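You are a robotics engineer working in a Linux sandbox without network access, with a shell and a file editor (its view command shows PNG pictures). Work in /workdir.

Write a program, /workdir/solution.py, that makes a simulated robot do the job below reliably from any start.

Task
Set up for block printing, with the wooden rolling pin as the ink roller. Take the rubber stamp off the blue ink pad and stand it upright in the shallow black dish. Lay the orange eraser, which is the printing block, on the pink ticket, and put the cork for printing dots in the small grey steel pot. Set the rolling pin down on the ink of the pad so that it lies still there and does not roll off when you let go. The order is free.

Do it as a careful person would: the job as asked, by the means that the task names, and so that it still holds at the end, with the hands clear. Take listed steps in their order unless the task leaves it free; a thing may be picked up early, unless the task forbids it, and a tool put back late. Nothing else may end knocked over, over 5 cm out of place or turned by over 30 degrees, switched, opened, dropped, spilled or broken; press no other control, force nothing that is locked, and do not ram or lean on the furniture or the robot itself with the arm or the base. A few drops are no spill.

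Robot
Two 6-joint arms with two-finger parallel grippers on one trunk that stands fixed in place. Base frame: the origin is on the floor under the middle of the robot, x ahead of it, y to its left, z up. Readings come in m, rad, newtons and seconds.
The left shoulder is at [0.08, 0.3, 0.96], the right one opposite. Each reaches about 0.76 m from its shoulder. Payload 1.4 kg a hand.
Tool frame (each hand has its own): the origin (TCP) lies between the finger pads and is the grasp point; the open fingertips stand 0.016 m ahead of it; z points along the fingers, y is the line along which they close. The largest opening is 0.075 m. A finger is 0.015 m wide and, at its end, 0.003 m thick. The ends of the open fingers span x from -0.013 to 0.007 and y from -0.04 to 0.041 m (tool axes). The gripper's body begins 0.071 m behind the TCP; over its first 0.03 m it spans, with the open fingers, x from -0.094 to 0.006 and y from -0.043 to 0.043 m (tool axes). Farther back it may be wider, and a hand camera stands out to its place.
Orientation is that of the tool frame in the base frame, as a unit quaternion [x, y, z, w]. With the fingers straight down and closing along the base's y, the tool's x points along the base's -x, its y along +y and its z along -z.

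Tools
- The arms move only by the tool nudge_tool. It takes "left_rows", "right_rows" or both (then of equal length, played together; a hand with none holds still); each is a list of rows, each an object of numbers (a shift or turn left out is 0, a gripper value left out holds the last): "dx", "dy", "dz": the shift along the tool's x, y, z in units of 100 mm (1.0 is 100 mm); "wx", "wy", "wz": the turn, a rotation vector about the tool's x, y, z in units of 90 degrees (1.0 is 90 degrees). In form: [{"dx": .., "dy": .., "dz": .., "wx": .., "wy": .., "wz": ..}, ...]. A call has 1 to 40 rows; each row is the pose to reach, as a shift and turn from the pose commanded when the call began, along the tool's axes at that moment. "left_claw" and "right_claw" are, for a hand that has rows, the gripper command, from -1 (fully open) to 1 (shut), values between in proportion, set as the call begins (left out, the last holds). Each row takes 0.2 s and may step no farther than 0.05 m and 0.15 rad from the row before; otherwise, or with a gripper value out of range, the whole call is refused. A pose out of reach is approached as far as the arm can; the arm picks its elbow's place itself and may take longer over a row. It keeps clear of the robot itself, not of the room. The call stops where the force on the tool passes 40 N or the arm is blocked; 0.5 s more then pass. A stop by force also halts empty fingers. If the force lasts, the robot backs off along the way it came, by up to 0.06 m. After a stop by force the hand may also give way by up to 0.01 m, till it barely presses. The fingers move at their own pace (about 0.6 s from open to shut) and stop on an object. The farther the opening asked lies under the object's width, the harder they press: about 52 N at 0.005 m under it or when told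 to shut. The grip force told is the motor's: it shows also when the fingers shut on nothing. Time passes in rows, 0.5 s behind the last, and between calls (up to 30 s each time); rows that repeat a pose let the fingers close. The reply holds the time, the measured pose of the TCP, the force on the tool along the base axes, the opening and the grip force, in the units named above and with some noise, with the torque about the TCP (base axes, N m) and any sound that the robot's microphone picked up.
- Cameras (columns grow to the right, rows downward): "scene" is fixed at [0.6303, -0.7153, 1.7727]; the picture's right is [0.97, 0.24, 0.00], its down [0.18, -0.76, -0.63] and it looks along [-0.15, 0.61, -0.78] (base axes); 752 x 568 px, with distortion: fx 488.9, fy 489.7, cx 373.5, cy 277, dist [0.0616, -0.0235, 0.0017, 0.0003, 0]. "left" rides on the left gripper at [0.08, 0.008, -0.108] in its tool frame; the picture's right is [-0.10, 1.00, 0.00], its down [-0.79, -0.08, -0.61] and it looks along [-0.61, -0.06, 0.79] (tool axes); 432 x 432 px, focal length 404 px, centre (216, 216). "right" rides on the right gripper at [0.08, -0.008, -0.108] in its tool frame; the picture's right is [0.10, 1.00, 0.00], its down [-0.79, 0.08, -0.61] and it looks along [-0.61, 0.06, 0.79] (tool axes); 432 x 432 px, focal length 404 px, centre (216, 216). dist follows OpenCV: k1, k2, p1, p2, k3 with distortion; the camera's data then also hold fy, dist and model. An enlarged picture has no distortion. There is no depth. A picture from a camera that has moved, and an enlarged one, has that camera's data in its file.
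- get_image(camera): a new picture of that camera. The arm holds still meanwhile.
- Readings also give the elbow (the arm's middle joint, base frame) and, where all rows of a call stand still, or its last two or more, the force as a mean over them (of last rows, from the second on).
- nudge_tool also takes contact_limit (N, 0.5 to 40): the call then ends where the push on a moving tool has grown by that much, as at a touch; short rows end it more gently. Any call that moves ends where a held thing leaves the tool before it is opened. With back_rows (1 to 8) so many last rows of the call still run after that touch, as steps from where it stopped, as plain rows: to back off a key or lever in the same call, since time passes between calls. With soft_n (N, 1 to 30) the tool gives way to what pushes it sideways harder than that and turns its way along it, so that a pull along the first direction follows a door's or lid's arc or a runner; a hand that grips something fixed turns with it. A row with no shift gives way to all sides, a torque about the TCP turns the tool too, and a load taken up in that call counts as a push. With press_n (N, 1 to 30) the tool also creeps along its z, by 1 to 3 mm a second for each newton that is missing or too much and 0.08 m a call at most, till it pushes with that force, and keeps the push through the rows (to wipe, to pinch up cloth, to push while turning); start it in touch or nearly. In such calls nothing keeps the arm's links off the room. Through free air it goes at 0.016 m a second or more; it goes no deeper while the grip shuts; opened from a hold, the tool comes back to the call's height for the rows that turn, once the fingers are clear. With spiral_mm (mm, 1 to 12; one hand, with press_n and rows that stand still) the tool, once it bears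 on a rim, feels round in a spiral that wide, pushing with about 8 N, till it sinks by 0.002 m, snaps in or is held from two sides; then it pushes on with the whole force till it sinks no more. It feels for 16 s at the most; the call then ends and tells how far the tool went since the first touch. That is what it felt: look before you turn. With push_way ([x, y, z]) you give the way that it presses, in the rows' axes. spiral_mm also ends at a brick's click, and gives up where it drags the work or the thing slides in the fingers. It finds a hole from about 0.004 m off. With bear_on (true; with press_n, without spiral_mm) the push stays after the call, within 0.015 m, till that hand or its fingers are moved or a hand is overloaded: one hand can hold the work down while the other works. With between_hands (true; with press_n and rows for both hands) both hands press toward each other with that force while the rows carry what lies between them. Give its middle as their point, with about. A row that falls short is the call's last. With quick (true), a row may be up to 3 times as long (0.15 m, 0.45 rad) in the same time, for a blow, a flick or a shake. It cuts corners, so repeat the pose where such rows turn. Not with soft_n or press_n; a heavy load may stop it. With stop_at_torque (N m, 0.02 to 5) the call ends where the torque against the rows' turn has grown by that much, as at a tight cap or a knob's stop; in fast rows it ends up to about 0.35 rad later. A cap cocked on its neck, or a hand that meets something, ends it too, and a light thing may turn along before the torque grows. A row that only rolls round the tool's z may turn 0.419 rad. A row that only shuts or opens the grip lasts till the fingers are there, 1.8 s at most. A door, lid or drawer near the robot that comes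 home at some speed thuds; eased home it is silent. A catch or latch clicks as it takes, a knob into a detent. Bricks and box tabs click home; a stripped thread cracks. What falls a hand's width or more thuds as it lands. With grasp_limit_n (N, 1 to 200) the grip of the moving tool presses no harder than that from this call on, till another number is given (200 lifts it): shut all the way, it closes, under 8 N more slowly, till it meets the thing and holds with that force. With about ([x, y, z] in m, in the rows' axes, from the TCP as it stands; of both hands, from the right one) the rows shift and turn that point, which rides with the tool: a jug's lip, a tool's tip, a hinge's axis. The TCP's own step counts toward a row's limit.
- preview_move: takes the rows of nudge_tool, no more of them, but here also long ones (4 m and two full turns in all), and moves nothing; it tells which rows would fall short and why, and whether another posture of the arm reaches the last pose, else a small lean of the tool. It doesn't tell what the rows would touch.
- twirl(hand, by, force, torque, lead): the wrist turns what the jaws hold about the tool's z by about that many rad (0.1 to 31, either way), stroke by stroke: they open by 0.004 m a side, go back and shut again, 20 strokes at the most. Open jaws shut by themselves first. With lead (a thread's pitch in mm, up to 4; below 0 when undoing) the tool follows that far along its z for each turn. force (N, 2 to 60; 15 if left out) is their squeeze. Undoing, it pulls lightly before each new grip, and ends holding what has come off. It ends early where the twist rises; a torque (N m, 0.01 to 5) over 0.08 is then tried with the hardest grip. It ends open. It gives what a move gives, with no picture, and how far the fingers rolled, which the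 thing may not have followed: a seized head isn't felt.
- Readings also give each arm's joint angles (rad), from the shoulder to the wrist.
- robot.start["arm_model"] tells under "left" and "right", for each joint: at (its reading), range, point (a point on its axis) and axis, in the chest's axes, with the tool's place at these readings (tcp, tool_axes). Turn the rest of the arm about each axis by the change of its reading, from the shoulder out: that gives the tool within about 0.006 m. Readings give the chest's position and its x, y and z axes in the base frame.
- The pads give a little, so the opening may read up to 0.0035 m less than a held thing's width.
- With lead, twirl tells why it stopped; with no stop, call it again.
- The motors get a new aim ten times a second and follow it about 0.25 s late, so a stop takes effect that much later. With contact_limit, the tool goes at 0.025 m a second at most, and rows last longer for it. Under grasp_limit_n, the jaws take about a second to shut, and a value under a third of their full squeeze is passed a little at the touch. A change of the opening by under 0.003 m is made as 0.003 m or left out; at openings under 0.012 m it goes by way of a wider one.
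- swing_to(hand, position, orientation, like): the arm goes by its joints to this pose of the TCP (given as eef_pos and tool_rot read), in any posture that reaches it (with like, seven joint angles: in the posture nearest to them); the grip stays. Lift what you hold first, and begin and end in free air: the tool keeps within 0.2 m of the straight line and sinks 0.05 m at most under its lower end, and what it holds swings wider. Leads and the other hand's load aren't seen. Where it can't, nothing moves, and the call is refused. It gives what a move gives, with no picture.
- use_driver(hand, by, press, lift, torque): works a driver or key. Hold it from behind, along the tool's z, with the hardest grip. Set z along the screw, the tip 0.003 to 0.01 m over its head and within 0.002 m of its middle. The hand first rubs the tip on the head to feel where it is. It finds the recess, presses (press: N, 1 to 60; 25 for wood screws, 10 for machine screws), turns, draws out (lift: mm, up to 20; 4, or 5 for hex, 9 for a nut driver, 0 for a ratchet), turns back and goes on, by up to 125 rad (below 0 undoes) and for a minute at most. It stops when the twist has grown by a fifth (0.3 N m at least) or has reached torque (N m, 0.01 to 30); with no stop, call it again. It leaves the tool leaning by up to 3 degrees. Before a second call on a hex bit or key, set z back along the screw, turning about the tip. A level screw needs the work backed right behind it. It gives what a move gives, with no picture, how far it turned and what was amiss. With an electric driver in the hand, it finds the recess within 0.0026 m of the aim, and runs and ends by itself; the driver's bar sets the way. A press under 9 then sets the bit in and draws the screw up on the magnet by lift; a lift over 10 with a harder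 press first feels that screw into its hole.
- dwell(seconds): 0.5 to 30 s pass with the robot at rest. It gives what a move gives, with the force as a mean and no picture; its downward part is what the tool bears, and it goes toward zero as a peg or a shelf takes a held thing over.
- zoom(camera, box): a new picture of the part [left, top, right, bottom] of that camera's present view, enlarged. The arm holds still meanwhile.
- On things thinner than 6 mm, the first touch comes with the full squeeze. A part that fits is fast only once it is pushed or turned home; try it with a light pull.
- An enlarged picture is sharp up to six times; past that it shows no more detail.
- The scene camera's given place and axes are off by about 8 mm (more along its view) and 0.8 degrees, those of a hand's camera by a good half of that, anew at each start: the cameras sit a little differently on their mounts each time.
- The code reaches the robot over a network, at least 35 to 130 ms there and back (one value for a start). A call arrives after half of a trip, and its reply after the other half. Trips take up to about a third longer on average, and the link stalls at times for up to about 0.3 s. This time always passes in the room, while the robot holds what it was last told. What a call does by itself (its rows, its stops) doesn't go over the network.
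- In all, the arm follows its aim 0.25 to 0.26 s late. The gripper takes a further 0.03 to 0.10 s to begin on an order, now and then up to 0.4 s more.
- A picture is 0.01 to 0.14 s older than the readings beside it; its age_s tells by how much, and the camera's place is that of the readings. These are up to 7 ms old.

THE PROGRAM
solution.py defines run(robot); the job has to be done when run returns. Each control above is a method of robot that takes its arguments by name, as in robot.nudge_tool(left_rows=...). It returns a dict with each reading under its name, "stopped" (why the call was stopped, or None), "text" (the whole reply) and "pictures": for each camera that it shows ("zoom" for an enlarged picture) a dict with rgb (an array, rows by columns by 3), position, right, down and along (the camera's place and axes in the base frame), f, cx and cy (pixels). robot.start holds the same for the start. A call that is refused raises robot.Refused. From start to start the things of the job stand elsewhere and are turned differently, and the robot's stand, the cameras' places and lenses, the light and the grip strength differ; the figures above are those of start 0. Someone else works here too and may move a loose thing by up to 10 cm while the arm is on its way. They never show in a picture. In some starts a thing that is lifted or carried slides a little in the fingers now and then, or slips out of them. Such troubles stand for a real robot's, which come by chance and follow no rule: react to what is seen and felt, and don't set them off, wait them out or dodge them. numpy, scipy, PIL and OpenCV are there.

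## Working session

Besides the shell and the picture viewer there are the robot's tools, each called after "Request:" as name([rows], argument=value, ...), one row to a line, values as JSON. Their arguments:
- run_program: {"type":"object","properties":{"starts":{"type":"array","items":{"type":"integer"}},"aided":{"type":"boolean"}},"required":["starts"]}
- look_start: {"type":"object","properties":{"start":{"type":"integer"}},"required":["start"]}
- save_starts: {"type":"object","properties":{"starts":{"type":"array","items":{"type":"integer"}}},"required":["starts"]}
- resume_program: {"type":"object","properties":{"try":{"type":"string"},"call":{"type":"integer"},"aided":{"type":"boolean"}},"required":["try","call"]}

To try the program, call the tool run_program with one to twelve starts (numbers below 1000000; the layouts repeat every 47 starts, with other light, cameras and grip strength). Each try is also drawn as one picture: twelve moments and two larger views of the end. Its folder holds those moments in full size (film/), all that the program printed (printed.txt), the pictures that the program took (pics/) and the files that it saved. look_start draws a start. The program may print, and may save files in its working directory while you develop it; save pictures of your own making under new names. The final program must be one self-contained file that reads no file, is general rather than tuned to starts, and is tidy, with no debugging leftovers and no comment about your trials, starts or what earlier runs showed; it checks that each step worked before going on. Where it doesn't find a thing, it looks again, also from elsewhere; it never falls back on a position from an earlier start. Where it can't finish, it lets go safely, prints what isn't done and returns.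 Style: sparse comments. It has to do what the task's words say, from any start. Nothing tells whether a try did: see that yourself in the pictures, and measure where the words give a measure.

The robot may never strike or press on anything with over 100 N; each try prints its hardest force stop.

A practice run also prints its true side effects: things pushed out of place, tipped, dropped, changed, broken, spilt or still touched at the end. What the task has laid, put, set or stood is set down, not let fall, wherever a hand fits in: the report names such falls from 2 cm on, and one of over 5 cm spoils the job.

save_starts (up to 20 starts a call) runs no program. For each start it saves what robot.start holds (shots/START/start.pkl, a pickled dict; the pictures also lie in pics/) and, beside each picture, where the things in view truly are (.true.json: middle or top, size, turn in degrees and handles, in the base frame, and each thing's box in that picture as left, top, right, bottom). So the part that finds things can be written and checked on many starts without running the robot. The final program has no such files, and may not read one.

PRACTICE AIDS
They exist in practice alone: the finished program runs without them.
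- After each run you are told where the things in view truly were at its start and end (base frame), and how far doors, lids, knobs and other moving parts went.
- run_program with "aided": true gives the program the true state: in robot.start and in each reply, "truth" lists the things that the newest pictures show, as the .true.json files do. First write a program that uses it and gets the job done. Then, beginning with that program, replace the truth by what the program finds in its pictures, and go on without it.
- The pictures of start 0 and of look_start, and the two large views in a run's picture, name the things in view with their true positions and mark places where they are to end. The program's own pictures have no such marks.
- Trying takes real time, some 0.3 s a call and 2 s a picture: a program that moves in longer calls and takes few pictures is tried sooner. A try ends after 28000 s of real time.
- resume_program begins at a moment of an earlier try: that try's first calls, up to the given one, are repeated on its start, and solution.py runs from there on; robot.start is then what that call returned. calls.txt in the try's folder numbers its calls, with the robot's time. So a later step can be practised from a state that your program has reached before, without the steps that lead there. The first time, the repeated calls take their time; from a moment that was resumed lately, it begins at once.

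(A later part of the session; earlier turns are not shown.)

```bash
cd /workdir; cat src/g_plan.py
```

```text
# Ways to take each thing: places on it (mm), headings against its long axis and the most skew (degrees),
# width (mm), the lean that is still easy (degrees), and a cost.
GRIPS = {
    "stamp": [([(0, 0, 62)], np.arange(0, 360, 10), 0, 31, 14, 0)],
    "pin": [([(0, 0, 0)], [0, 180], 0, 55, 20, 0)],
    "eraser": [(grid(span(16, 8), [0], [0]), [0, 180], 35, 22, 8, 0), ([(0, 0, 0)], [90, 270], 5, 62, 3, 3)],
    "cork": [(grid(span(10, 5), [0], [0]), [0, 180], 30, 20, 12, 0), ([(0, 0, 0)], [90, 270], 10, 40, 6, 1.5)],
}
WIDTHS = {"stamp": 0.031, "pin": 0.055, "eraser": 0.022, "cork": 0.02}
GOALS = {"stamp": "dish", "cork": "pot", "eraser": "ticket", "pin": "pad"}
FLOORS = {"dish": 0.007, "pot": 0.003, "ticket": 0.002, "pad": 0.016}
Move = namedtuple("Move", "cost tool hover gap")


def attitude(heading, lean, tilt):
    """Fingers down, tilted forward about their closing line and leant sideways."""
    return about(UP, heading) @ about(EX, lean) @ about(EY, -tilt) @ DOWN


def shortfall(value, wanted, scale):
    return (np.maximum(wanted - value, 0) / scale) ** 2


def nearness(points, radii, obstacles):
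    free = np.full(points.shape[:-2], 0.05)
    for thing in obstacles:
        if length(points[..., ::5, :] - thing.pose.p).min() < thing.radius + 0.1:
            free = np.minimum(free, (thing.distance(points) - radii).min(-1))
    return free


def room(tools, gap, obstacles, fingers_low=True):
    """The free distance round the hand at each pose."""
    points = hand_points(tools, gap)
    height = points[..., 2] - RADII - COUNTER + 0.02 * fingers_low * IN_FINGER
    return np.minimum(height.min(-1), nearness(points, RADII, obstacles))


def grips(thing):
    """Yields sets of tool poses that take the thing alike, with their openings and costs."""
    for places, headings, most_skew, width, easy_lean, extra in GRIPS[thing.name]:
        places = np.array(places) / 1000
        place, heading, skew = grid(np.arange(len(places)), headings, span(most_skew, 5)).T
        centres, skew = thing.pose.apply(places)[place.astype(int)], skew * DEG
        heading = thing.pose.yaw + heading * DEG + skew
        flat = extra + (skew / (20 * DEG)) ** 2 + (places[place.astype(int), 0] / 0.014) ** 2
        for lean, tilt in grid(span(2 * easy_lean, easy_lean / 3), np.r_[-20:40:5, 40:53:2.5]) * DEG:
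            R = attitude(heading, lean, tilt)
            spare = 0.024 if thing.name == "stamp" else 0.02 - 0.02 * abs(lean) * (thing.name != "pin")
            gap = np.minimum(width / 1000 / np.cos(skew) + 0.024 * np.tan(abs(skew)) + spare, OPEN)
            if thing.name in ("stamp", "pin"):
                tools = Pose(centres - R @ [-0.004, 0, 0.002], R)
            else:
                tools = Pose(centres - R @ [0, 0, 0.01], R)
                low = (hand_points(tools, gap)[..., 2] - RADII)[:, IN_FINGER].min(-1)
                tools = tools.shifted(np.outer(thing.pose.apply(thing.skin)[:, 2].min() + 0.0005 - low, UP))
                closing = R[..., 1]
                aside = ((centres - tools.p) * closing).sum(-1) / (1 - closing[:, 2] ** 2)
                tools = tools.shifted(closing * [1, 1, 0] * aside[:, None])
            yield tools, gap, flat + (lean / (easy_lean * DEG)) ** 2 + (tilt / (45 * DEG)) ** 2


def resting(thing, spots, turns):
    """The thing's poses for every pair of a spot to rest on and a rotation, with the indices of both."""
    i, j = grid(np.arange(len(spots)), np.arange(len(turns))).T
    depth = (turns[:, 2] @ thing.skin.T).min(-1)
    return Pose(spots[i] - np.outer(depth[j], UP), turns[j]), i, j


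def goal_poses(thing, goal):
    """Poses in which the thing may be left on its goal, and their costs."""
    floor = goal.pose.shifted(UP * FLOORS[goal.name])
    if thing.name == "pin":
        offsets = grid(span(0.02, 0.01), span(0.008, 0.008), [0])
        yaw, flip, roll = grid(span(40, 5), [0, 180], span(45, 5)).T * DEG
        poses, i, j = resting(thing, floor.apply(offsets), about(UP, goal.pose.yaw + yaw + flip) @ about(EX, roll))
        return poses, (length(offsets / [0.015, 0.007, 1]) ** 2)[i] + (yaw[j] / (18 * DEG)) ** 2
    if thing.name == "stamp":
        offsets = np.vstack([circle(0, 0, 1), circle(0.009, 0)])
        yaw, roll, pitch = grid(np.arange(0, 360, 10), span(6, 6), span(6, 6)).T * DEG
        poses, i, j = resting(thing, floor.apply(offsets), about(UP, yaw) @ about(EX, roll) @ about(EY, pitch))
        return poses, 1.5 * (i > 0) + (np.hypot(roll, pitch)[j] / (4 * DEG)) ** 2
    offsets = grid(span(0.045, 0.015), span(0.024, 0.012), [0])
    yaw, roll, pitch = grid(np.arange(0, 360, 15), span(12, 12), span(10, 10)).T * DEG
    poses, i, j = resting(thing, floor.apply(offsets), about(UP, yaw) @ about(EX, roll) @ about(EY, pitch))
    corners = floor.local(poses.apply(grid([-0.031, 0.031], [-0.011, 0.011], [0])))
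    inside = ([0.0635, 0.038] - abs(corners[..., :2])).min((1, 2))
    return poses, (shortfall(inside, 0.006, 0.007) + (length(offsets)[i] / 0.03) ** 2
                   + (roll[j] / (10 * DEG)) ** 2 + (pitch[j] / (7 * DEG)) ** 2)


def pot_tools(arm, load, pot):
    """Tool poses that hold the cork low in the pot, and their costs."""
    way = pot.pose.p - arm.linkage.points[0]
    heading, lean, tilt, depth = grid(np.arctan2(way[1], way[0]) / DEG + span(110, 22), span(36, 6),
                                      np.arange(-18, 43, 6), [0.02, 0.026, 0.032, 0.038, 0.044]).T
    R = attitude(heading * DEG, lean * DEG, tilt * DEG)
    points = np.concatenate([hand_points(Pose(R=R), 0.03)[:, IN_FINGER], Pose(R=R).apply(load[::4])], 1)
    bottom = points[..., 2].min(1)
    inside = (points[..., 2] < (bottom + depth + 0.004)[:, None])[..., None]
    middle = (np.where(inside, points, -1).max(1) + np.where(inside, points, 1).min(1)) / 2
    tools = Pose(pot.pose.p + np.c_[-middle[:, :2], 0.065 - depth - bottom], R)
    fall = tools.apply(load[::4])[..., 2].min(1) - pot.pose.p[2] - FLOORS["pot"]
    return tools, (np.maximum(fall - 0.014, 0) / 0.008) ** 2 + (np.hypot(lean, tilt) / 30) ** 2


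def best_move(arm, tools, gap, cost, obstacles, rise, load=None, limit=np.inf, floor=None):
    """The cheapest tool pose that the arm reaches with room to spare, on its way in as well."""
    slack = arm.reach(tools)
    cost = np.where(slack > 0.003, cost + shortfall(slack, 0.012, 0.007), np.inf)
    gap, order, best = np.broadcast_to(gap, cost.shape), np.argsort(cost), None
    for first in range(0, min(len(order), 1500), 50):
        some = order[first:first + 50]
        some = some[cost[some] < limit]
        if not len(some):
            break
        ends = tools[some]
        inward, closing = unit((arm.linkage.points[0] - ends.p) * [1, 1, 0]), ends.R[..., 1]
        away = np.full_like(inward, np.nan)
        for slant in (0.9, 0.6, 0.4, 0.2, 0):
            way = UP + slant * inward
            way -= closing * (way * closing).sum(-1, keepdims=True)
            way *= rise / way[:, 2:]
            reached = arm.reach(ends.shifted(way)) > np.minimum(slack[some], 0.008) - 0.001
            away[reached] = way[reached]
        stages = ends.shifted(np.linspace(0, 1, 6)[:, None, None] * np.nan_to_num(away))
        free = room(stages, gap[some], obstacles).min(0)
        if load is not None:
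            beside = [thing for thing in obstacles if thing is not floor]
            free = np.minimum(free, nearness(stages.apply(load), 0, beside).min(0))
        total = cost[some] + shortfall(free, 0.009, 0.0035)
        total[(free < 0.002) | np.isnan(away[:, 0])] = np.inf
        i = total.argmin()
        if total[i] < limit:
            limit = total[i]
            best = Move(limit, ends[i], ends[i].shifted(away[i]), gap[some[i]])
    return best


def route(arm, q, gap, obstacles, load=None):
    """Joint waypoints to q, with the shoulder raised just enough to pass over everything."""
    best = -np.inf, None
    ends = arm.tool(np.array([arm.q, q]))
    for level in np.r_[0, ends.p[:, 2].min() + np.r_[0.02:0.13:0.02, 0.16, 0.2]]:
        lever = length((ends.p - arm.linkage.points[1])[:, :2])
        lifts = np.outer(np.maximum(level - ends.p[:, 2], 0) / lever, np.eye(6)[1])
        corners = np.array([arm.q, arm.q - lifts[0], q - lifts[1], q])
        tools = arm.tool(np.vstack([np.linspace(a, b, n) for a, b, n in zip(corners, corners[1:], (6, 50, 6))]))
        free = room(tools, gap, obstacles, fingers_low=False)
        if load is not None:
            points = tools.apply(load)
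            free = np.minimum.reduce([free, nearness(points, 0, obstacles), points[..., 2].min(-1) - COUNTER])
        gone = np.minimum(length(tools.p - ends.p[0]) * 0.3 + free[0], length(tools.p - ends.p[1]) * 0.3 + free[-1])
        spare = (free - np.minimum(gone - 0.004, 0.022)).min()
        if spare > best[0]:
            best = spare, corners[1:]
        if spare > 0:
            break
    return best[1]


class Planner:
    """Chooses grips and releases among the things as they stand."""

    def __init__(self, arms, things):
        self.arms, self.things = arms, things

    def obstacles(self, but=None):
        return [thing for thing in self.things.values() if thing.pose and thing.name != "ticket" and thing is not but]

    def pick(self, arm, thing, tools, gap, cost, limit=np.inf):
        rise = {"stamp": 0.045, "pin": 0.055}.get(thing.name, 0.04)
        return best_move(arm, tools, gap, cost, self.obstacles(), rise, limit=limit)

    def place(self, arm, thing, hold, width, poses, limit=np.inf):
        """The best release of the held thing, at one of the (poses, costs) or else in the pot."""
        goal, load = self.things[GOALS[thing.name]], hold.apply(thing.skin[::3])
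        gap = min(width + (0.02 if thing.name == "pin" else 0.012), OPEN)
        if poses is None:
            tools, cost = pot_tools(arm, hold.apply(thing.skin), goal)
            return best_move(arm, tools, gap - 0.003, cost, self.obstacles(thing), 0.06, load, limit)
        tools, cost = poses[0] * hold.inverse(), poses[1]
        if thing.name == "pin":
            cost = cost + (np.arcsin(tools.R[:, 2, 1]) / (18 * DEG)) ** 2
        rise = {"stamp": 0.045, "pin": 0.05}.get(thing.name, 0.035)
        return best_move(arm, tools, gap, cost, self.obstacles(thing), rise, load, limit, goal)

    def targets(self, thing):
        return None if thing.name == "cork" else goal_poses(thing, self.things[GOALS[thing.name]])

    def transfer(self, thing, poses, arms, limit=np.inf):
        """The cheapest (cost, arm, grip, release) that brings the thing to one of the poses."""
        options = []
        for tools, gap, cost in grips(thing):
            for arm in arms:
                reached = arm.reach(tools) > 0.003
                if reached.any():
                    options.append((cost[reached].min(), arm, tools, gap, cost))
        best, least = None, {}
        for bound, arm, *grip in sorted(options, key=lambda option: option[0]):
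            if bound >= limit:
                break
            if not (pick := self.pick(arm, thing, *grip, limit)):
                continue
            hold = pick.tool.inverse() * thing.pose
            width = np.ptp(hold.apply(thing.skin)[:, 1]) if pick.gap > 0.055 and thing.name == "eraser" else WIDTHS[thing.name]
            if place := self.place(arm, thing, hold, width, poses, limit - pick.cost):
                limit = pick.cost + place.cost
                best = limit, arm, pick, place
        return best
```

```bash
cd /workdir; cat src/h_scene.py src/i_job.py
```

```text
PARKED = np.array([-1.4, -0.25, 1.1, 1.2, 1.57, 0])
READY = np.array([0, -0.25, 1.1, 1.2, 1.57, 0])
OUTLOOKS = np.array([[0.3, 0.4, 1, 1.2, 1.3, -1.9], [0.8, 0.5, 1.3, 0.65, 2.4, -0.9], [0.6, 0, 1.5, 1.2, 2.3, -0.6],
                     [-0.1, 0.4, 1, 1.3, 0.7, 0.8], [0.4, 0.3, 1, 1.4, 1.6, 1], [0.5, -0.1, 1.7, 0.7, 1.5, 1.7]])
SPOTS = grid(np.arange(0.36, 0.86, 0.005), np.arange(-0.64, 0.64, 0.005), [COUNTER])


class Scene:
    """What is known of the counter, and the ways of looking at it."""

    def __init__(self, robot):
        self.robot, self.things = robot, make_things()
        self.arms = [Arm(robot, side) for side in SIDES]
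        self.overview = View.of(robot.start["pictures"]["scene"])
        self.twist = np.zeros(6)
        self.chart = self.bare = None
        self.held = None

    def placed(self):
        return [thing for thing in self.things.values() if thing.pose]

    def others(self, thing):
        return [(other, other.pose) for other in self.placed() if other is not thing]

    def rests_on(self, thing, spots):
        """The spots, raised onto what the thing would rest on there."""
        spots = spots.copy()
        for name, floor in FLOORS.items():
            base = self.things[name].pose
            if base and thing.name in GOALS:
                x, y, _ = abs(base.local(spots)).T
                on = {"dish": np.hypot(x, y) < 0.055, "pot": np.hypot(x, y) < 0.035,
                      "ticket": (x < 0.064) & (y < 0.038), "pad": (x < 0.055) & (y < 0.036)}[name]
                spots[on, 2] = COUNTER + floor - 0.002 * (name == "pad" and thing.name != "pin")
        return spots

    def is_done(self, name):
        thing, goal = self.things[name], self.things[GOALS[name]]
        if not (thing.pose and goal.pose) or thing is self.held:
            return False
        x, y, _ = abs(goal.pose.local(thing.pose.p))
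        return {"stamp": np.hypot(x, y) < 0.03 and thing.pose.R[2, 2] > 0.95, "cork": np.hypot(x, y) < 0.033,
                "eraser": x < 0.056 and y < 0.03, "pin": x < 0.035 and y < 0.02}[name]

    def tile(self, x, y, half):
        """An enlarged part of the scene camera's view, with the arms masked."""
        uv = self.overview.project(grid([x - 0.25, x + 0.25], [y - half, y + half], [COUNTER]))
        size = np.array(self.overview.mask.shape[::-1])
        box = np.r_[uv.min(0).clip(0, size - 60), uv.max(0).clip(60, size)].astype(int).tolist()
        view = View.of(self.robot.zoom(camera="scene", box=box)["pictures"]["zoom"])
        view.pose = view.pose.moved(self.twist)
        for arm in self.arms:
            arm.hide_in(view)
        return view

    def tiles(self):
        return [self.tile(0.6, y, 0.17) for y in (-0.42, -0.14, 0.14, 0.42)]

    def hand_view(self, arm):
        """Takes the hand's picture and corrects the arm's pose by it."""
        q, view = arm.picture(self.robot.get_image(camera=arm.side)["pictures"][arm.side])
        register(self.chart, view, self.placed(), rough=False)
        arm.drift = view.pose * arm.camera(q).inverse()
        return view

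    def search(self, thing, views, near=None):
        """The best sighting of the thing, anywhere or within the reach of a shove from a place."""
        spots = SPOTS if near is None else SPOTS[length((SPOTS - near)[:, :2]) < 0.14]
        spots, others = self.rests_on(thing, spots), self.others(thing)
        poses = [pose for view in views for pose in candidates(thing, view, spots, thing.rests, others)]
        sightings = [judge(thing, pose, views, sliding(thing, 0.008), others) for pose in poses]
        sightings = [s._replace(score=s.score * ramp(s.seen, 0.15, 0.4)) for s in sightings]
        return max(sightings + [Sighting(0, 0, None)], key=lambda s: s.score)

    def update(self, views, wanted=(), anywhere=False):
        """Refits the things in sight and searches for those that are gone; tells how far any has moved."""
        potted, doubtful, moved = self.is_done("cork"), [], 0.0
        for thing in self.things.values():
            if thing is self.held or (potted and thing.name == "cork"):
                continue
            if not thing.pose:
                doubtful += [(thing, Sighting(0, 0, None))] * anywhere
                continue
            sighting = judge(thing, thing.pose, views, sliding(thing, 0.005), self.others(thing))
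            if sighting.seen < 0.3:
                continue
            if sighting.score < max(0.85 * thing.score, 0.5) or thing in wanted:
                doubtful.append((thing, sighting))
            elif sighting.seen > 0.8:
                thing.pose = sighting.pose
        before = {thing: thing.pose for thing, _ in doubtful}
        for thing, sighting in doubtful:
            thing.pose = thing.pose if sighting.score > 0.5 else None
        for thing, sighting in doubtful:
            near = before[thing].p if before[thing] else None
            found = self.search(thing, views, near)
            if anywhere and near is not None and max(found.score, sighting.score) < 0.55:
                found = self.search(thing, views)
            best = found if found.score > sighting.score + 0.03 else sighting
            thing.pose = best.pose if best.score > 0.46 else None
            thing.score = best.score if anywhere else thing.score
            if before[thing]:
                moved = max(moved, thing.apart(before[thing]) if thing.pose else np.inf)
        if potted and self.things["pot"].pose:
            self.things["cork"].pose = self.things["pot"].pose.shifted(UP * 0.013)
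        return moved

    def draw_map(self, tiles):
        view = mosaic(tiles)
        self.update([view], anywhere=True)
        self.chart, self.bare = grain(view, self.placed())
        return view

    def calibrate(self):
        tiles = self.tiles()
        self.draw_map(tiles)
        shots, pictures = [], {arm: [] for arm in self.arms}
        for arm in self.arms:
            arm.follow([READY], 0.035)
            for q in OUTLOOKS:
                arm.follow([q], 0.035)
                pictures[arm].append(self.robot.get_image(camera=arm.side)["pictures"][arm.side])
                q, view = arm.picture(pictures[arm][-1])
                if matches := register(self.chart, view, self.placed(), rough=True):
                    shots.append((arm, q, view, matches))
            arm.follow([READY, PARKED], 0.035)
        self.twist = adjust(tiles[0].pose, self.arms, shots)
        for arm in self.arms:
            arm.find_fingers(pictures[arm])
        for thing in self.things.values():
            thing.pose = None


class Job:
    """The steps of the job, each checked before the next."""

    def __init__(self, robot):
        self.robot, self.scene = robot, Scene(robot)
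        self.arms, self.things = self.scene.arms, self.scene.things
        self.planner = Planner(self.arms, self.things)
        self.hold = None

    def travel(self, arm, q):
        held = self.scene.held
        load = self.hold.apply(held.skin[::3]) if held else None
        arm.follow(route(arm, q, arm.gap, self.planner.obstacles(held), load), 0.02 if held else 0.035)

    def park(self, arm):
        if abs(arm.q - PARKED).max() > 0.1:
            self.travel(arm, READY)
            arm.bias, arm.drift = np.zeros(6), Pose()
            arm.follow([PARKED], 0.035)

    def survey(self):
        for arm in self.arms:
            self.park(arm)
        self.scene.draw_map(self.scene.tiles())

    def look(self, arm, thing):
        """Looks with the hand and the scene camera; tells how far anything has moved."""
        held = self.scene.held
        if held:
            held.pose = arm.tool(arm.q) * self.hold
        views = [self.scene.hand_view(arm), self.scene.tile(*thing.pose.p[:2], 0.24)]
        if held:
            tool = arm.tool(arm.q)
            x, y, z = tool.R.T
            twists = [np.r_[0.012 * x, 0, 0, 0], np.r_[0.012 * z, 0, 0, 0], np.r_[0, 0, 0, min(0.012 / held.radius, 0.3) * y]]
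            sighting = judge(held, tool * self.hold, views, twists, self.scene.others(held))
            if sighting.seen > 0.25 and sighting.score > 0.5:
                self.hold = tool.inverse() * sighting.pose
            held.pose = tool * self.hold
        return self.scene.update(views, [thing])

    def descend(self, arm, hover, tool, stop):
        """Comes in along the way from the hover pose to a height above the tool pose."""
        way = (hover.p - tool.p) / (hover.p - tool.p)[2]
        arm.settle(tool.shifted(hover.p - tool.p), 0.003, 3)
        for height in (0.025, 0.012):
            arm.settle(tool.shifted(way * max(height, stop + 0.004)), 0.0025, 2)
        if arm.settle(tool.shifted(way * stop), 0.0015, 3)[2] > 0.005:
            arm.line(hover)
            raise Trouble("something is in the way")

    def press(self, arm, tool):
        """Lowers the hand to the pose and on until it is lightly borne."""
        for depth in (0.004, 0.007, 0.01):
            arm.line(tool.shifted(-UP * depth), 0.002)
            if arm.tool(arm.q).p[2] > tool.p[2] - depth + 0.003:
                break

    def take(self, arm, thing, move):
        if abs(arm.q - PARKED).max() < 0.1:
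            arm.follow([READY], 0.035)
        arm.grip(move.gap)
        self.travel(arm, arm.joints(move.hover))
        planned = thing.pose
        if self.look(arm, thing) > 0.01:
            raise Trouble("something has been moved")
        change = thing.pose * planned.inverse()
        hover, tool = change * move.hover, change * move.tool
        self.descend(arm, hover, tool, {"eraser": 0.005, "cork": 0.002}.get(thing.name, 0))
        if thing.name == "eraser":
            self.press(arm, tool)
        arm.grip(0, grasp_limit_n=50 if thing.name == "pin" else 30)
        if not 0.45 * WIDTHS[thing.name] < arm.gap < move.gap - 0.002:
            arm.grip(move.gap)
            arm.line(hover)
            raise Trouble(f"the {thing.name} was not gripped")
        self.hold = arm.tool(arm.q).inverse() * thing.pose
        self.hold.p[1] = 0 if thing.name != "stamp" else -self.hold.R[1, 2] * 0.062
        self.scene.held = thing
        arm.settle(hover, 0.006, 2)

    def put(self, arm, thing):
        goal = self.things[GOALS[thing.name]]
        for _ in range(5):
            move = self.planner.place(arm, thing, self.hold, arm.gap + 0.002, self.planner.targets(thing))
            if not move:
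                raise Trouble("no way to put it down")
            self.travel(arm, arm.joints(move.hover))
            planned, hold = goal.pose, self.hold
            moved = self.look(arm, goal)
            slid = length(self.hold.apply(thing.skin) - hold.apply(thing.skin)).max()
            if moved < 0.01 and slid < 0.008:
                break
        slip = Pose() if thing.name == "cork" else hold * self.hold.inverse()
        hover, tool = (goal.pose * planned.inverse() * pose * slip for pose in (move.hover, move.tool))
        self.descend(arm, hover, tool, 0 if thing.name == "cork" else 0.006)
        if thing.name != "cork":
            self.press(arm, tool)
        if thing.name == "pin":
            arm.grip(arm.gap + 0.006)
            arm.read(self.robot.dwell(seconds=2))
        arm.grip(move.gap)
        self.scene.held, thing.pose = None, tool * self.hold
        if thing.name == "pin":
            arm.read(self.robot.dwell(seconds=2))
        arm.line(hover, 0.004)

    def run(self):
        for arm in self.arms:
            arm.line(arm.reading.shifted([-0.02, 0, max(0.0, 1.025 - arm.reading.p[2])]), 0.03)
            arm.follow([PARKED], 0.035)
            arm.swing(PARKED)
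        self.scene.calibrate()
        self.survey()
        for _ in range(8):
            todo = [self.things[name] for name in GOALS if not self.scene.is_done(name)]
            if not todo:
                break
            thing = todo[0]
            try:
                cost, arm, pick, _ = self.planner.transfer(thing, self.planner.targets(thing), self.arms, 20)
                self.take(arm, thing, pick)
                self.put(arm, thing)
            except Trouble as trouble:
                print("trouble:", trouble)
                if self.scene.held:
                    return
            self.survey()


def run(robot):
    Job(robot).run()
```

```bash
cd /workdir; ls runs | tail -20; for s in 3 5 9; do echo == $s; cat runs/011_start$s/trace.txt; cat runs/011_start$s/printed.txt | tail -8; done; ls runs/011_start3; cat dev/load.py dev/tplan.py dev/sheet.py
```

```text
002_start1
005_start6
006_start6
007_start6
008_start12
008_start26
008_start3
009_start13
009_start2
009_start31
009_start4
009_start45
009_start5
009_start50
009_start9
010_start12
010_start3
011_start3
011_start5
011_start9
== 3
19s #10   see tic 0.94/1.0>0.60 pad 0.69/1.0>0.64 dis 0.78/1.0>0.71 pot 0.68/1.0>0.53 pin 0.73/1.0>0.65 sta 0.68/1.0>0.57 era 0.86/1.0>0.81 cor 0.63/1.0>0.70 moved 0 
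114s #44 calibrated tips [array([-1.9, -0.5, -2.9]), array([-0.5,  1.2, -0.7])]
114s #48   see tic 0.98/1.0>0.65 pad 0.61/1.0>0.73 dis 0.76/1.0>0.73 pot 0.69/1.0>0.56 pin 0.73/1.0>0.72 sta 0.56/0.9>0.60 era 0.85/1.0>0.85 cor 0.64/1.0>0.70 moved 0 
114s #48 TAKE stamp right 1.0 h74 l5 t35 [ 422.2 -292.8  969.3] gap 55
126s #50   grip 55 -> 55.1 shift [ 0.   0.4 -0. ]
130s #52   reg 189 [ 1.4  0.2 -0.2  0.  -0.   0.1]
130s #53   see tic 0.21/0.4 pad 0.61/1.6>0.62 dis 0.67/0.7 pot 0.53/0.5>0.55 pin 0.60/0.7>0.45 sta 0.52/1.0>0.53 era 0.49/1.0 cor 0.60/0.3 moved inf LOST ['ticket']
130s #53 PRINT trouble: something has been moved
142s #59   see pad 0.73/1.0 dis 0.75/1.0 pot 0.69/1.0 pin 0.73/1.0 sta 0.61/0.7 era 0.86/1.0 cor 0.70/1.0 tic 0.98/1.0>0.73 moved 0 
142s #59 TAKE stamp right 0.9 h66 l5 t35 [ 420.8 -293.   969.3] gap 55
149s #61   grip 55 -> 55.1 shift [-0.   0.   0.1]
154s #63   reg 258 [ 1.  -0.1  0.1 -0.  -0.   0. ]
154s #64   see tic 0.49/1.0 pad 0.62/1.6>0.59 dis 0.71/0.7 pin 0.58/0.7>0.58 sta 0.48/0.9>0.55 era 0.47/1.0 cor 0.47/0.9>0.49 moved 56 
154s #64 PRINT trouble: something has been moved
165s #70   see tic 0.98/1.0 pad 0.73/1.0 dis 0.75/1.0 pot 0.69/1.0 pin 0.73/1.0 sta 0.50/1.0>0.58 era 0.85/1.0 cor 0.70/1.0 moved 67 
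165s #70 TAKE stamp right 1.1 h-62 l-9 t35 [ 419.3 -274.   969.4] gap 55
172s #72   grip 55 -> 55.1 shift [ 0. -0. -0.]
177s #74   reg 377 [ 1.4  2.7 -0.2  0.3 -0.2 -0.1]
177s #75   see pad 0.80/0.8 dis 0.65/1.4 pin 0.76/0.5 sta 0.44/1.3>0.47 cor 0.61/0.6 moved inf LOST ['stamp']
177s #75 PRINT trouble: something has been moved
187s #81   see tic 0.98/1.0 pad 0.73/1.0 dis 0.76/1.0 pot 0.69/1.0 pin 0.72/1.0 era 0.85/1.0 cor 0.70/1.0 sta 0.69/1.0>0.61 moved 0 
187s #81 TAKE stamp right 0.6 h-21 l0 t35 [ 501.5 -139.8  983.3] gap 55
195s #83   grip 55 -> 55.1 shift [0. 0. 0.]
199s #85   reg 743 [-0.3  0.8 -0.2  0.1 -0.   0. ]
199s #86   see tic 0.93/0.4 pad 0.71/1.4 dis 0.74/0.9 pin 0.61/0.8>0.61 sta 0.59/1.5>0.58 cor 0.61/1.1 moved 3 
208s #91   down h-19 l0 t35 stop 0 at [-0.5 -0.7 -0.6]
210s #92   grip 0 -> 30.3 shift [ 0.2 -0.6  1.8]
213s #93   lifted gap 0.0303 hold [32.4 -0.  53.8]
218s #95   reg 198 [-2.3  2.6 -1.1  0.4  0.2  0.1]
218s #96   see sta 0.58/1.3 dis 0.67/1.3>0.68 pin 0.72/0.1 moved 0 
218s #96   slid [ 0.6  0.   3.7 -0.   8.5  0. ]
221s #98   reg 123 [-1.2  3.  -1.4  0.3  0.3  0.3]
221s #99   see sta 0.57/1.3 dis 0.67/1.1>0.68 pin 0.72/0.1 moved 5 
221s #99   slid [-4.1  0.  -7.6  0.  -7.1  0. ]
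224s #101   reg 138 [-1.   1.4 -1.   0.3  0.3  0.2]
224s #102   see sta 0.59/1.3 dis 0.66/1.3>0.66 pin 0.70/0.1 moved 0 
224s #102   slid [ 1.1  0.   0.   0.   2.1 -0. ]
235s #109   down h-20 l0 t38 stop 6 at [-2.6  1.4  5.5]
237s #110   pressed at [ 6.7 -1.5  3. ] aim -4 F [12.2, -1.7, 6.6]
238s #111   grip 44 -> 44.2 shift [-1.9  0.2 -4.8]
251s #118   see tic 0.98/1.0 pad 0.75/1.0 dis 0.67/1.0 pot 0.69/1.0 pin 0.72/1.0 sta 0.62/1.0 era 0.85/1.0 cor 0.70/1.0 moved 0 
251s #118 TAKE cork left 2.6 h-44 l-2 t45 [600.7 -19.9 927. ] gap 59
265s #120   grip 59 -> 59.0 shift [ 0.   0.2 -0. ]
271s #122   reg 371 [-0.1  1.4 -0.8  0.2  0.1  0.2]
271s #123   see tic 0.95/0.5 pad 0.68/1.3 dis 0.63/0.4>0.42 pin 0.65/0.9 sta 0.71/0.3 cor 0.53/2.0>0.54 moved 6 
280s #129   down h-44 l-2 t45 stop 2 at [ 0.1 -0.4  2.8]
282s #130   grip 0 -> 39.6 shift [ 2.3 -1.3 -0.4]
285s #131   lifted gap 0.0396 hold [3.1 0.  8.8]
285s #131 PRINT trouble: no way to put it down
trouble: something has been moved
trouble: something has been moved
trouble: something has been moved
trouble: no way to put it down
real 263 cpu 38 sim 284.9 calls 131
== 5
19s #11   see tic 0.73/1.0>0.73 pad 0.57/1.0>0.63 dis 0.68/1.0>0.68 pot 0.68/1.0>0.67 pin 0.56/1.0>0.54 sta 0.51/0.9>0.51 era 0.88/1.0>0.67 cor 0.66/1.0>0.66 moved 0 
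115s #45 calibrated tips [array([ 0.7, -0.7,  0. ]), array([-0.5, -0.8, -4. ])]
115s #49   see tic 0.97/1.0>0.96 pad 0.58/1.0>0.65 dis 0.72/1.0>0.69 pot 0.72/1.0>0.71 pin 0.63/1.0>0.57 sta 0.54/0.9>0.50 era 0.83/1.0>0.60 cor 0.62/1.0>0.66 moved 0 
115s #49 TAKE stamp right 0.8 h57 l9 t25 [438.2  36.9 970.1] gap 55
126s #51   grip 55 -> 55.0 shift [-0.   0.1  0. ]
131s #53   reg 606 [ 1.2  0.9 -1.7 -0.1 -0.3 -0.1]
131s #54   see tic 0.81/0.9>0.81 pad 0.70/1.0 pot 0.64/1.5 pin 0.66/0.6 sta 0.46/1.4>0.49 era 0.77/1.5 cor 0.74/1.0 moved 3 
140s #59   down h59 l9 t25 stop 0 at [-0.5  0.2  0.5]
143s #60   grip 0 -> 0.0 shift [ 1.   1.2 -6.8]
145s #61   grip 55 -> 54.6 shift [ 1.1 -0.7  0.7]
148s #62 PRINT trouble: the stamp was not gripped
158s #68   see tic 0.97/1.0 pad 0.73/1.0 dis 0.70/1.0 pot 0.73/1.0 pin 0.65/0.9 sta 0.53/0.9 era 0.84/1.0 cor 0.66/1.0 moved 0 
158s #68 TAKE stamp right 0.8 h58 l9 t25 [438.3  31.1 970.1] gap 55
164s #70   grip 55 -> 54.6 shift [0. 0. 0.]
169s #72   reg 589 [ 1.2  0.5 -1.6 -0.1 -0.2 -0.1]
169s #73   see tic 0.80/0.9>0.81 pad 0.70/1.0 pot 0.63/1.5 pin 0.67/0.6 sta 0.49/1.4>0.45 era 0.77/1.5 cor 0.78/1.0 moved 3 
178s #77   down h62 l9 t25 stop 0 at [ 0.2  0.3 -0.4]
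181s #78   grip 0 -> 0.0 shift [ 0.5  0.3 -5.4]
183s #79   grip 55 -> 55.199999999999996 shift [ 1.  -1.2 -0.1]
186s #80 PRINT trouble: the stamp was not gripped
196s #86   see tic 0.97/1.0 pad 0.72/1.0 dis 0.71/1.0 pot 0.72/1.0 pin 0.62/0.9 sta 0.55/0.8 era 0.84/1.0 cor 0.65/1.0 moved 0 
196s #86 TAKE stamp right 0.5 h72 l5 t25 [438.3  26.5 970.1] gap 55
202s #88   grip 55 -> 55.199999999999996 shift [-0.   0.   0.1]
207s #90   reg 360 [ 1.3  0.6 -1.9 -0.1 -0.1 -0.1]
207s #91   see tic 0.84/0.8 pad 0.71/1.0 pot 0.60/2.0>0.61 pin 0.64/0.8 sta 0.45/1.4>0.45 era 0.75/1.8 cor 0.78/1.0 moved inf LOST ['stamp']
207s #91 PRINT trouble: something has been moved
218s #97   see tic 0.97/1.0 pad 0.73/1.0 dis 0.71/1.0 pot 0.72/1.0 pin 0.63/1.0 era 0.84/1.0 cor 0.64/1.0 sta 0.57/1.0>0.53 moved 0 
218s #97 TAKE stamp right 0.3 h-19 l0 t25 [ 507.8 -117.8  984.1] gap 55
225s #99   grip 55 -> 55.199999999999996 shift [0.1 0.  0. ]
230s #101   reg 630 [ 0.8 -0.3 -0.7  0.2 -0.1 -0.1]
230s #102   see tic 0.96/0.7 pad 0.69/1.6 dis 0.71/0.9 pot 0.70/0.4 pin 0.62/0.9 sta 0.56/2.0>0.57 era 0.82/1.0 cor 0.61/1.5 moved 1 
240s #109   down h-20 l0 t25 stop 0 at [ 0.1 -0.3 -1.8]
242s #110   grip 0 -> 29.8 shift [-0.2 -0.9  0.9]
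247s #112   lifted gap 0.0298 hold [21.9  0.1 57.3]
251s #114   reg 227 [-0.1  0.8 -0.7  0.3 -0.   0. ]
251s #115   see sta 0.57/1.5 pad 0.78/1.0 dis 0.70/1.5>0.69 pin 0.61/1.0 cor 0.67/1.0 moved 2 
251s #115   slid [-5.5  0.  -3.3 -0.  -4.9 -0. ]
256s #117   reg 195 [ 0.3 -0.  -1.1  0.2  0.1  0.1]
256s #118   see sta 0.61/1.4 pad 0.78/1.0 dis 0.68/1.4>0.67 pin 0.62/1.0 cor 0.66/1.0 moved 0 
256s #118   slid [-0.  -0.   0.6  0.  -1.1  0. ]
263s #122   down h-0 l-0 t19 stop 6 at [-4.4 -0.7  6.1]
265s #123   pressed at [ 0.6 -0.9  3.7] aim -4 F [8.8, -1.5, 3.8]
267s #124   grip 44 -> 43.8 shift [ 0.1 -0.7 -0.1]
280s #131   see tic 0.96/1.0 pad 0.78/1.0 dis 0.66/1.0 pot 0.73/1.0 pin 0.63/1.0 sta 0.70/1.0 era 0.84/1.0 cor 0.66/1.0 moved 0 
280s #131 TAKE cork left 2.8 h-14 l-2 t48 [618.9  -8.7 926.7] gap 62
290s #133   grip 62 -> 62.0 shift [-0.1 -0.2  0. ]
296s #135   reg 397 [-1.5  2.3 -1.9  0.2  0.3  0. ]
296s #136   see tic 0.93/1.0 pad 0.80/0.4 pot 0.68/1.0 pin 0.66/0.4 era 0.81/1.0 cor 0.63/1.4>0.61 moved 0 
305s #142   down h-14 l-2 t48 stop 2 at [-0.8 -0.1  0.9]
307s #143   grip 0 -> 39.5 shift [-0.2 -0.   1.1]
310s #144   lifted gap 0.0395 hold [ 0.   0.  11.3]
310s #144 PRINT trouble: no way to put it down
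trouble: the stamp was not gripped
trouble: the stamp was not gripped
trouble: something has been moved
trouble: no way to put it down
real 272 cpu 30 sim 309.7 calls 144
== 9
20s #11   see tic 0.91/1.0>0.61 pad 0.76/1.0>0.53 dis 0.70/1.0>0.65 pot 0.68/1.0>0.53 pin 0.52/1.0>0.52 sta 0.53/1.0>0.54 era 0.75/1.0>0.57 cor 0.42/1.0>0.63 moved 0 
109s #43   reg None [0. 0. 0. 0. 0. 0.]
118s #45 calibrated tips [array([-1.7, -1.2, -5. ]), array([ 0. ,  1.2, -2.4])]
118s #49   see tic 0.93/1.0>0.74 pad 0.74/1.0>0.60 dis 0.72/1.0>0.69 pot 0.67/1.0>0.52 pin 0.53/1.0>0.63 sta 0.52/1.0>0.53 era 0.74/1.0>0.54 cor 0.42/1.0>0.63 moved 0 
        ~~~~^^^
  File "solution.py", line 1352, in run
    Job(robot).run()
    ~~~~~~~~~~~~~~^^
  File "solution.py", line 1341, in run
    cost, arm, pick, _ = self.planner.transfer(thing, self.planner.targets(thing), self.arms, 20)
    ^^^^^^^^^^^^^^^^^^
TypeError: cannot unpack non-iterable NoneType object
calls.txt
film
film.png
log.pkl
pics
printed.txt
see010.jpg
see048.jpg
see053.jpg
see059.jpg
see064.jpg
see070.jpg
see075.jpg
see081.jpg
see086.jpg
see096.jpg
see099.jpg
see102.jpg
see118.jpg
see123.jpg
solution.py
trace.txt
import pickle,json,sys,time,glob
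exec(''.join(open(f).read() for f in sorted(glob.glob('/workdir/src/*.py'))))
np.set_printoptions(linewidth=200,suppress=True,precision=2)
NM={'ticket':'laundry ticket','pad':'ink pad_top','dish':'dark dish','pot':'small steel pot','pin':'rolling pin','stamp':'rubber stamp','eraser':'eraser','cork':'cork'}
def truth(T): return {t['name']+('_top' if 'top' in t else ''):t for t in T}
def draw(view,things,im=None):
    im=view.rgb[...,::-1].copy() if im is None else im
    for t in things:
        if t.pose is None: continue
        P,N,W=t.outline(t.pose,view.pose.p);k=(W>0)&~hidden(P,view.pose.p,[(t,t.pose)])
        for u in view.project(P[k]): cv2.circle(im,(int(round(u[0])),int(round(u[1]))),1,(0,255,0),-1)
    return im
class Fake:
    def __init__(s,start): s.start=start
exec(open('dev/load.py').read())
def layout(s):
    st=pickle.load(open(f'shots/{s}/start.pkl','rb'));T=truth(json.load(open(f'shots/{s}/pics/000_scene.true.json'))['things']);th=make_things()
    for n,t in th.items():
        if n=='pad': tr=T['rubber stamp'];c=np.array(tr['centre'])
        else: tr=T[NM[n]];c=np.array(tr['centre'])
        t.pose=Pose([c[0],c[1],COUNTER+.014*(n=='stamp')],about(UP,(tr['yaw']+90*(n=='cork'))*DEG))*t.rests[-1 if n=='cork' else 0]
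    return [Arm(Fake(st),h) for h in SIDES],th
def ang(R):
    lean=np.arcsin(R[2,1]);h=np.arctan2(-R[0,1],R[1,1]);M=about(EX,-lean)@about(UP,-h)@R@DOWN
    return f'l{lean/DEG:.0f} t{-np.arctan2(M[0,2],M[0,0])/DEG:.0f}'
if __name__=='__main__':
  for s in map(int,sys.argv[1:]):
    arms,th=layout(s);P=Planner(arms,th);o=f'{s:2d}'
    for n in GOALS:
        t0=time.time();t=th[n];b=P.transfer(t,P.targets(t),arms,20)
        if b:
            c,a,pk,pl=b;o+=f' | {n[:2]} {a.side[0]} {pk.cost:.1f}+{pl.cost:.1f} {ang(pk.tool.R)}'+(f'>{ang(pl.tool.R)}' if n in('cork','pin') else '')
            t.pose=pl.tool*pk.tool.inverse()*t.pose
        else: o+=f' | {n[:2]} NONE';t.pose=None
        if time.time()-t0>5:o+=f' {time.time()-t0:.0f}s'
    print(o,flush=True)
import sys,cv2,numpy as np
def sheet(files,out,cols=3,w=640):
    ims=[]
    for f in files:
        im=cv2.imread(f) if isinstance(f,str) else f
        im=cv2.resize(im,(w,int(w*im.shape[0]/im.shape[1])),interpolation=cv2.INTER_AREA)
        if isinstance(f,str): cv2.putText(im,f.split('/')[-1][:-4],(5,18),0,.55,(0,255,255),2)
        ims.append(im)
    h=max(i.shape[0] for i in ims)
    ims=[cv2.copyMakeBorder(i,0,h-i.shape[0],0,0,0) for i in ims]
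    while len(ims)%cols: ims.append(ims[0]*0)
    cv2.imwrite(out,np.vstack([np.hstack(ims[i:i+cols]) for i in range(0,len(ims),cols)]))
if __name__=='__main__':
    sheet(sys.argv[3:],'/workdir/dev/s.png',int(sys.argv[1]),int(sys.argv[2]))
```

```bash
cd /workdir; python3 dev/sheet.py 1 1400 runs/011_start3/see048.jpg runs/011_start3/see053.jpg runs/011_start3/see075.jpg; cp dev/s.png dev/s1.png; python3 dev/sheet.py 1 1400 runs/011_start3/see123.jpg runs/011_start5/see054.jpg runs/011_start3/see096.jpg
```

```text
(no output)
```

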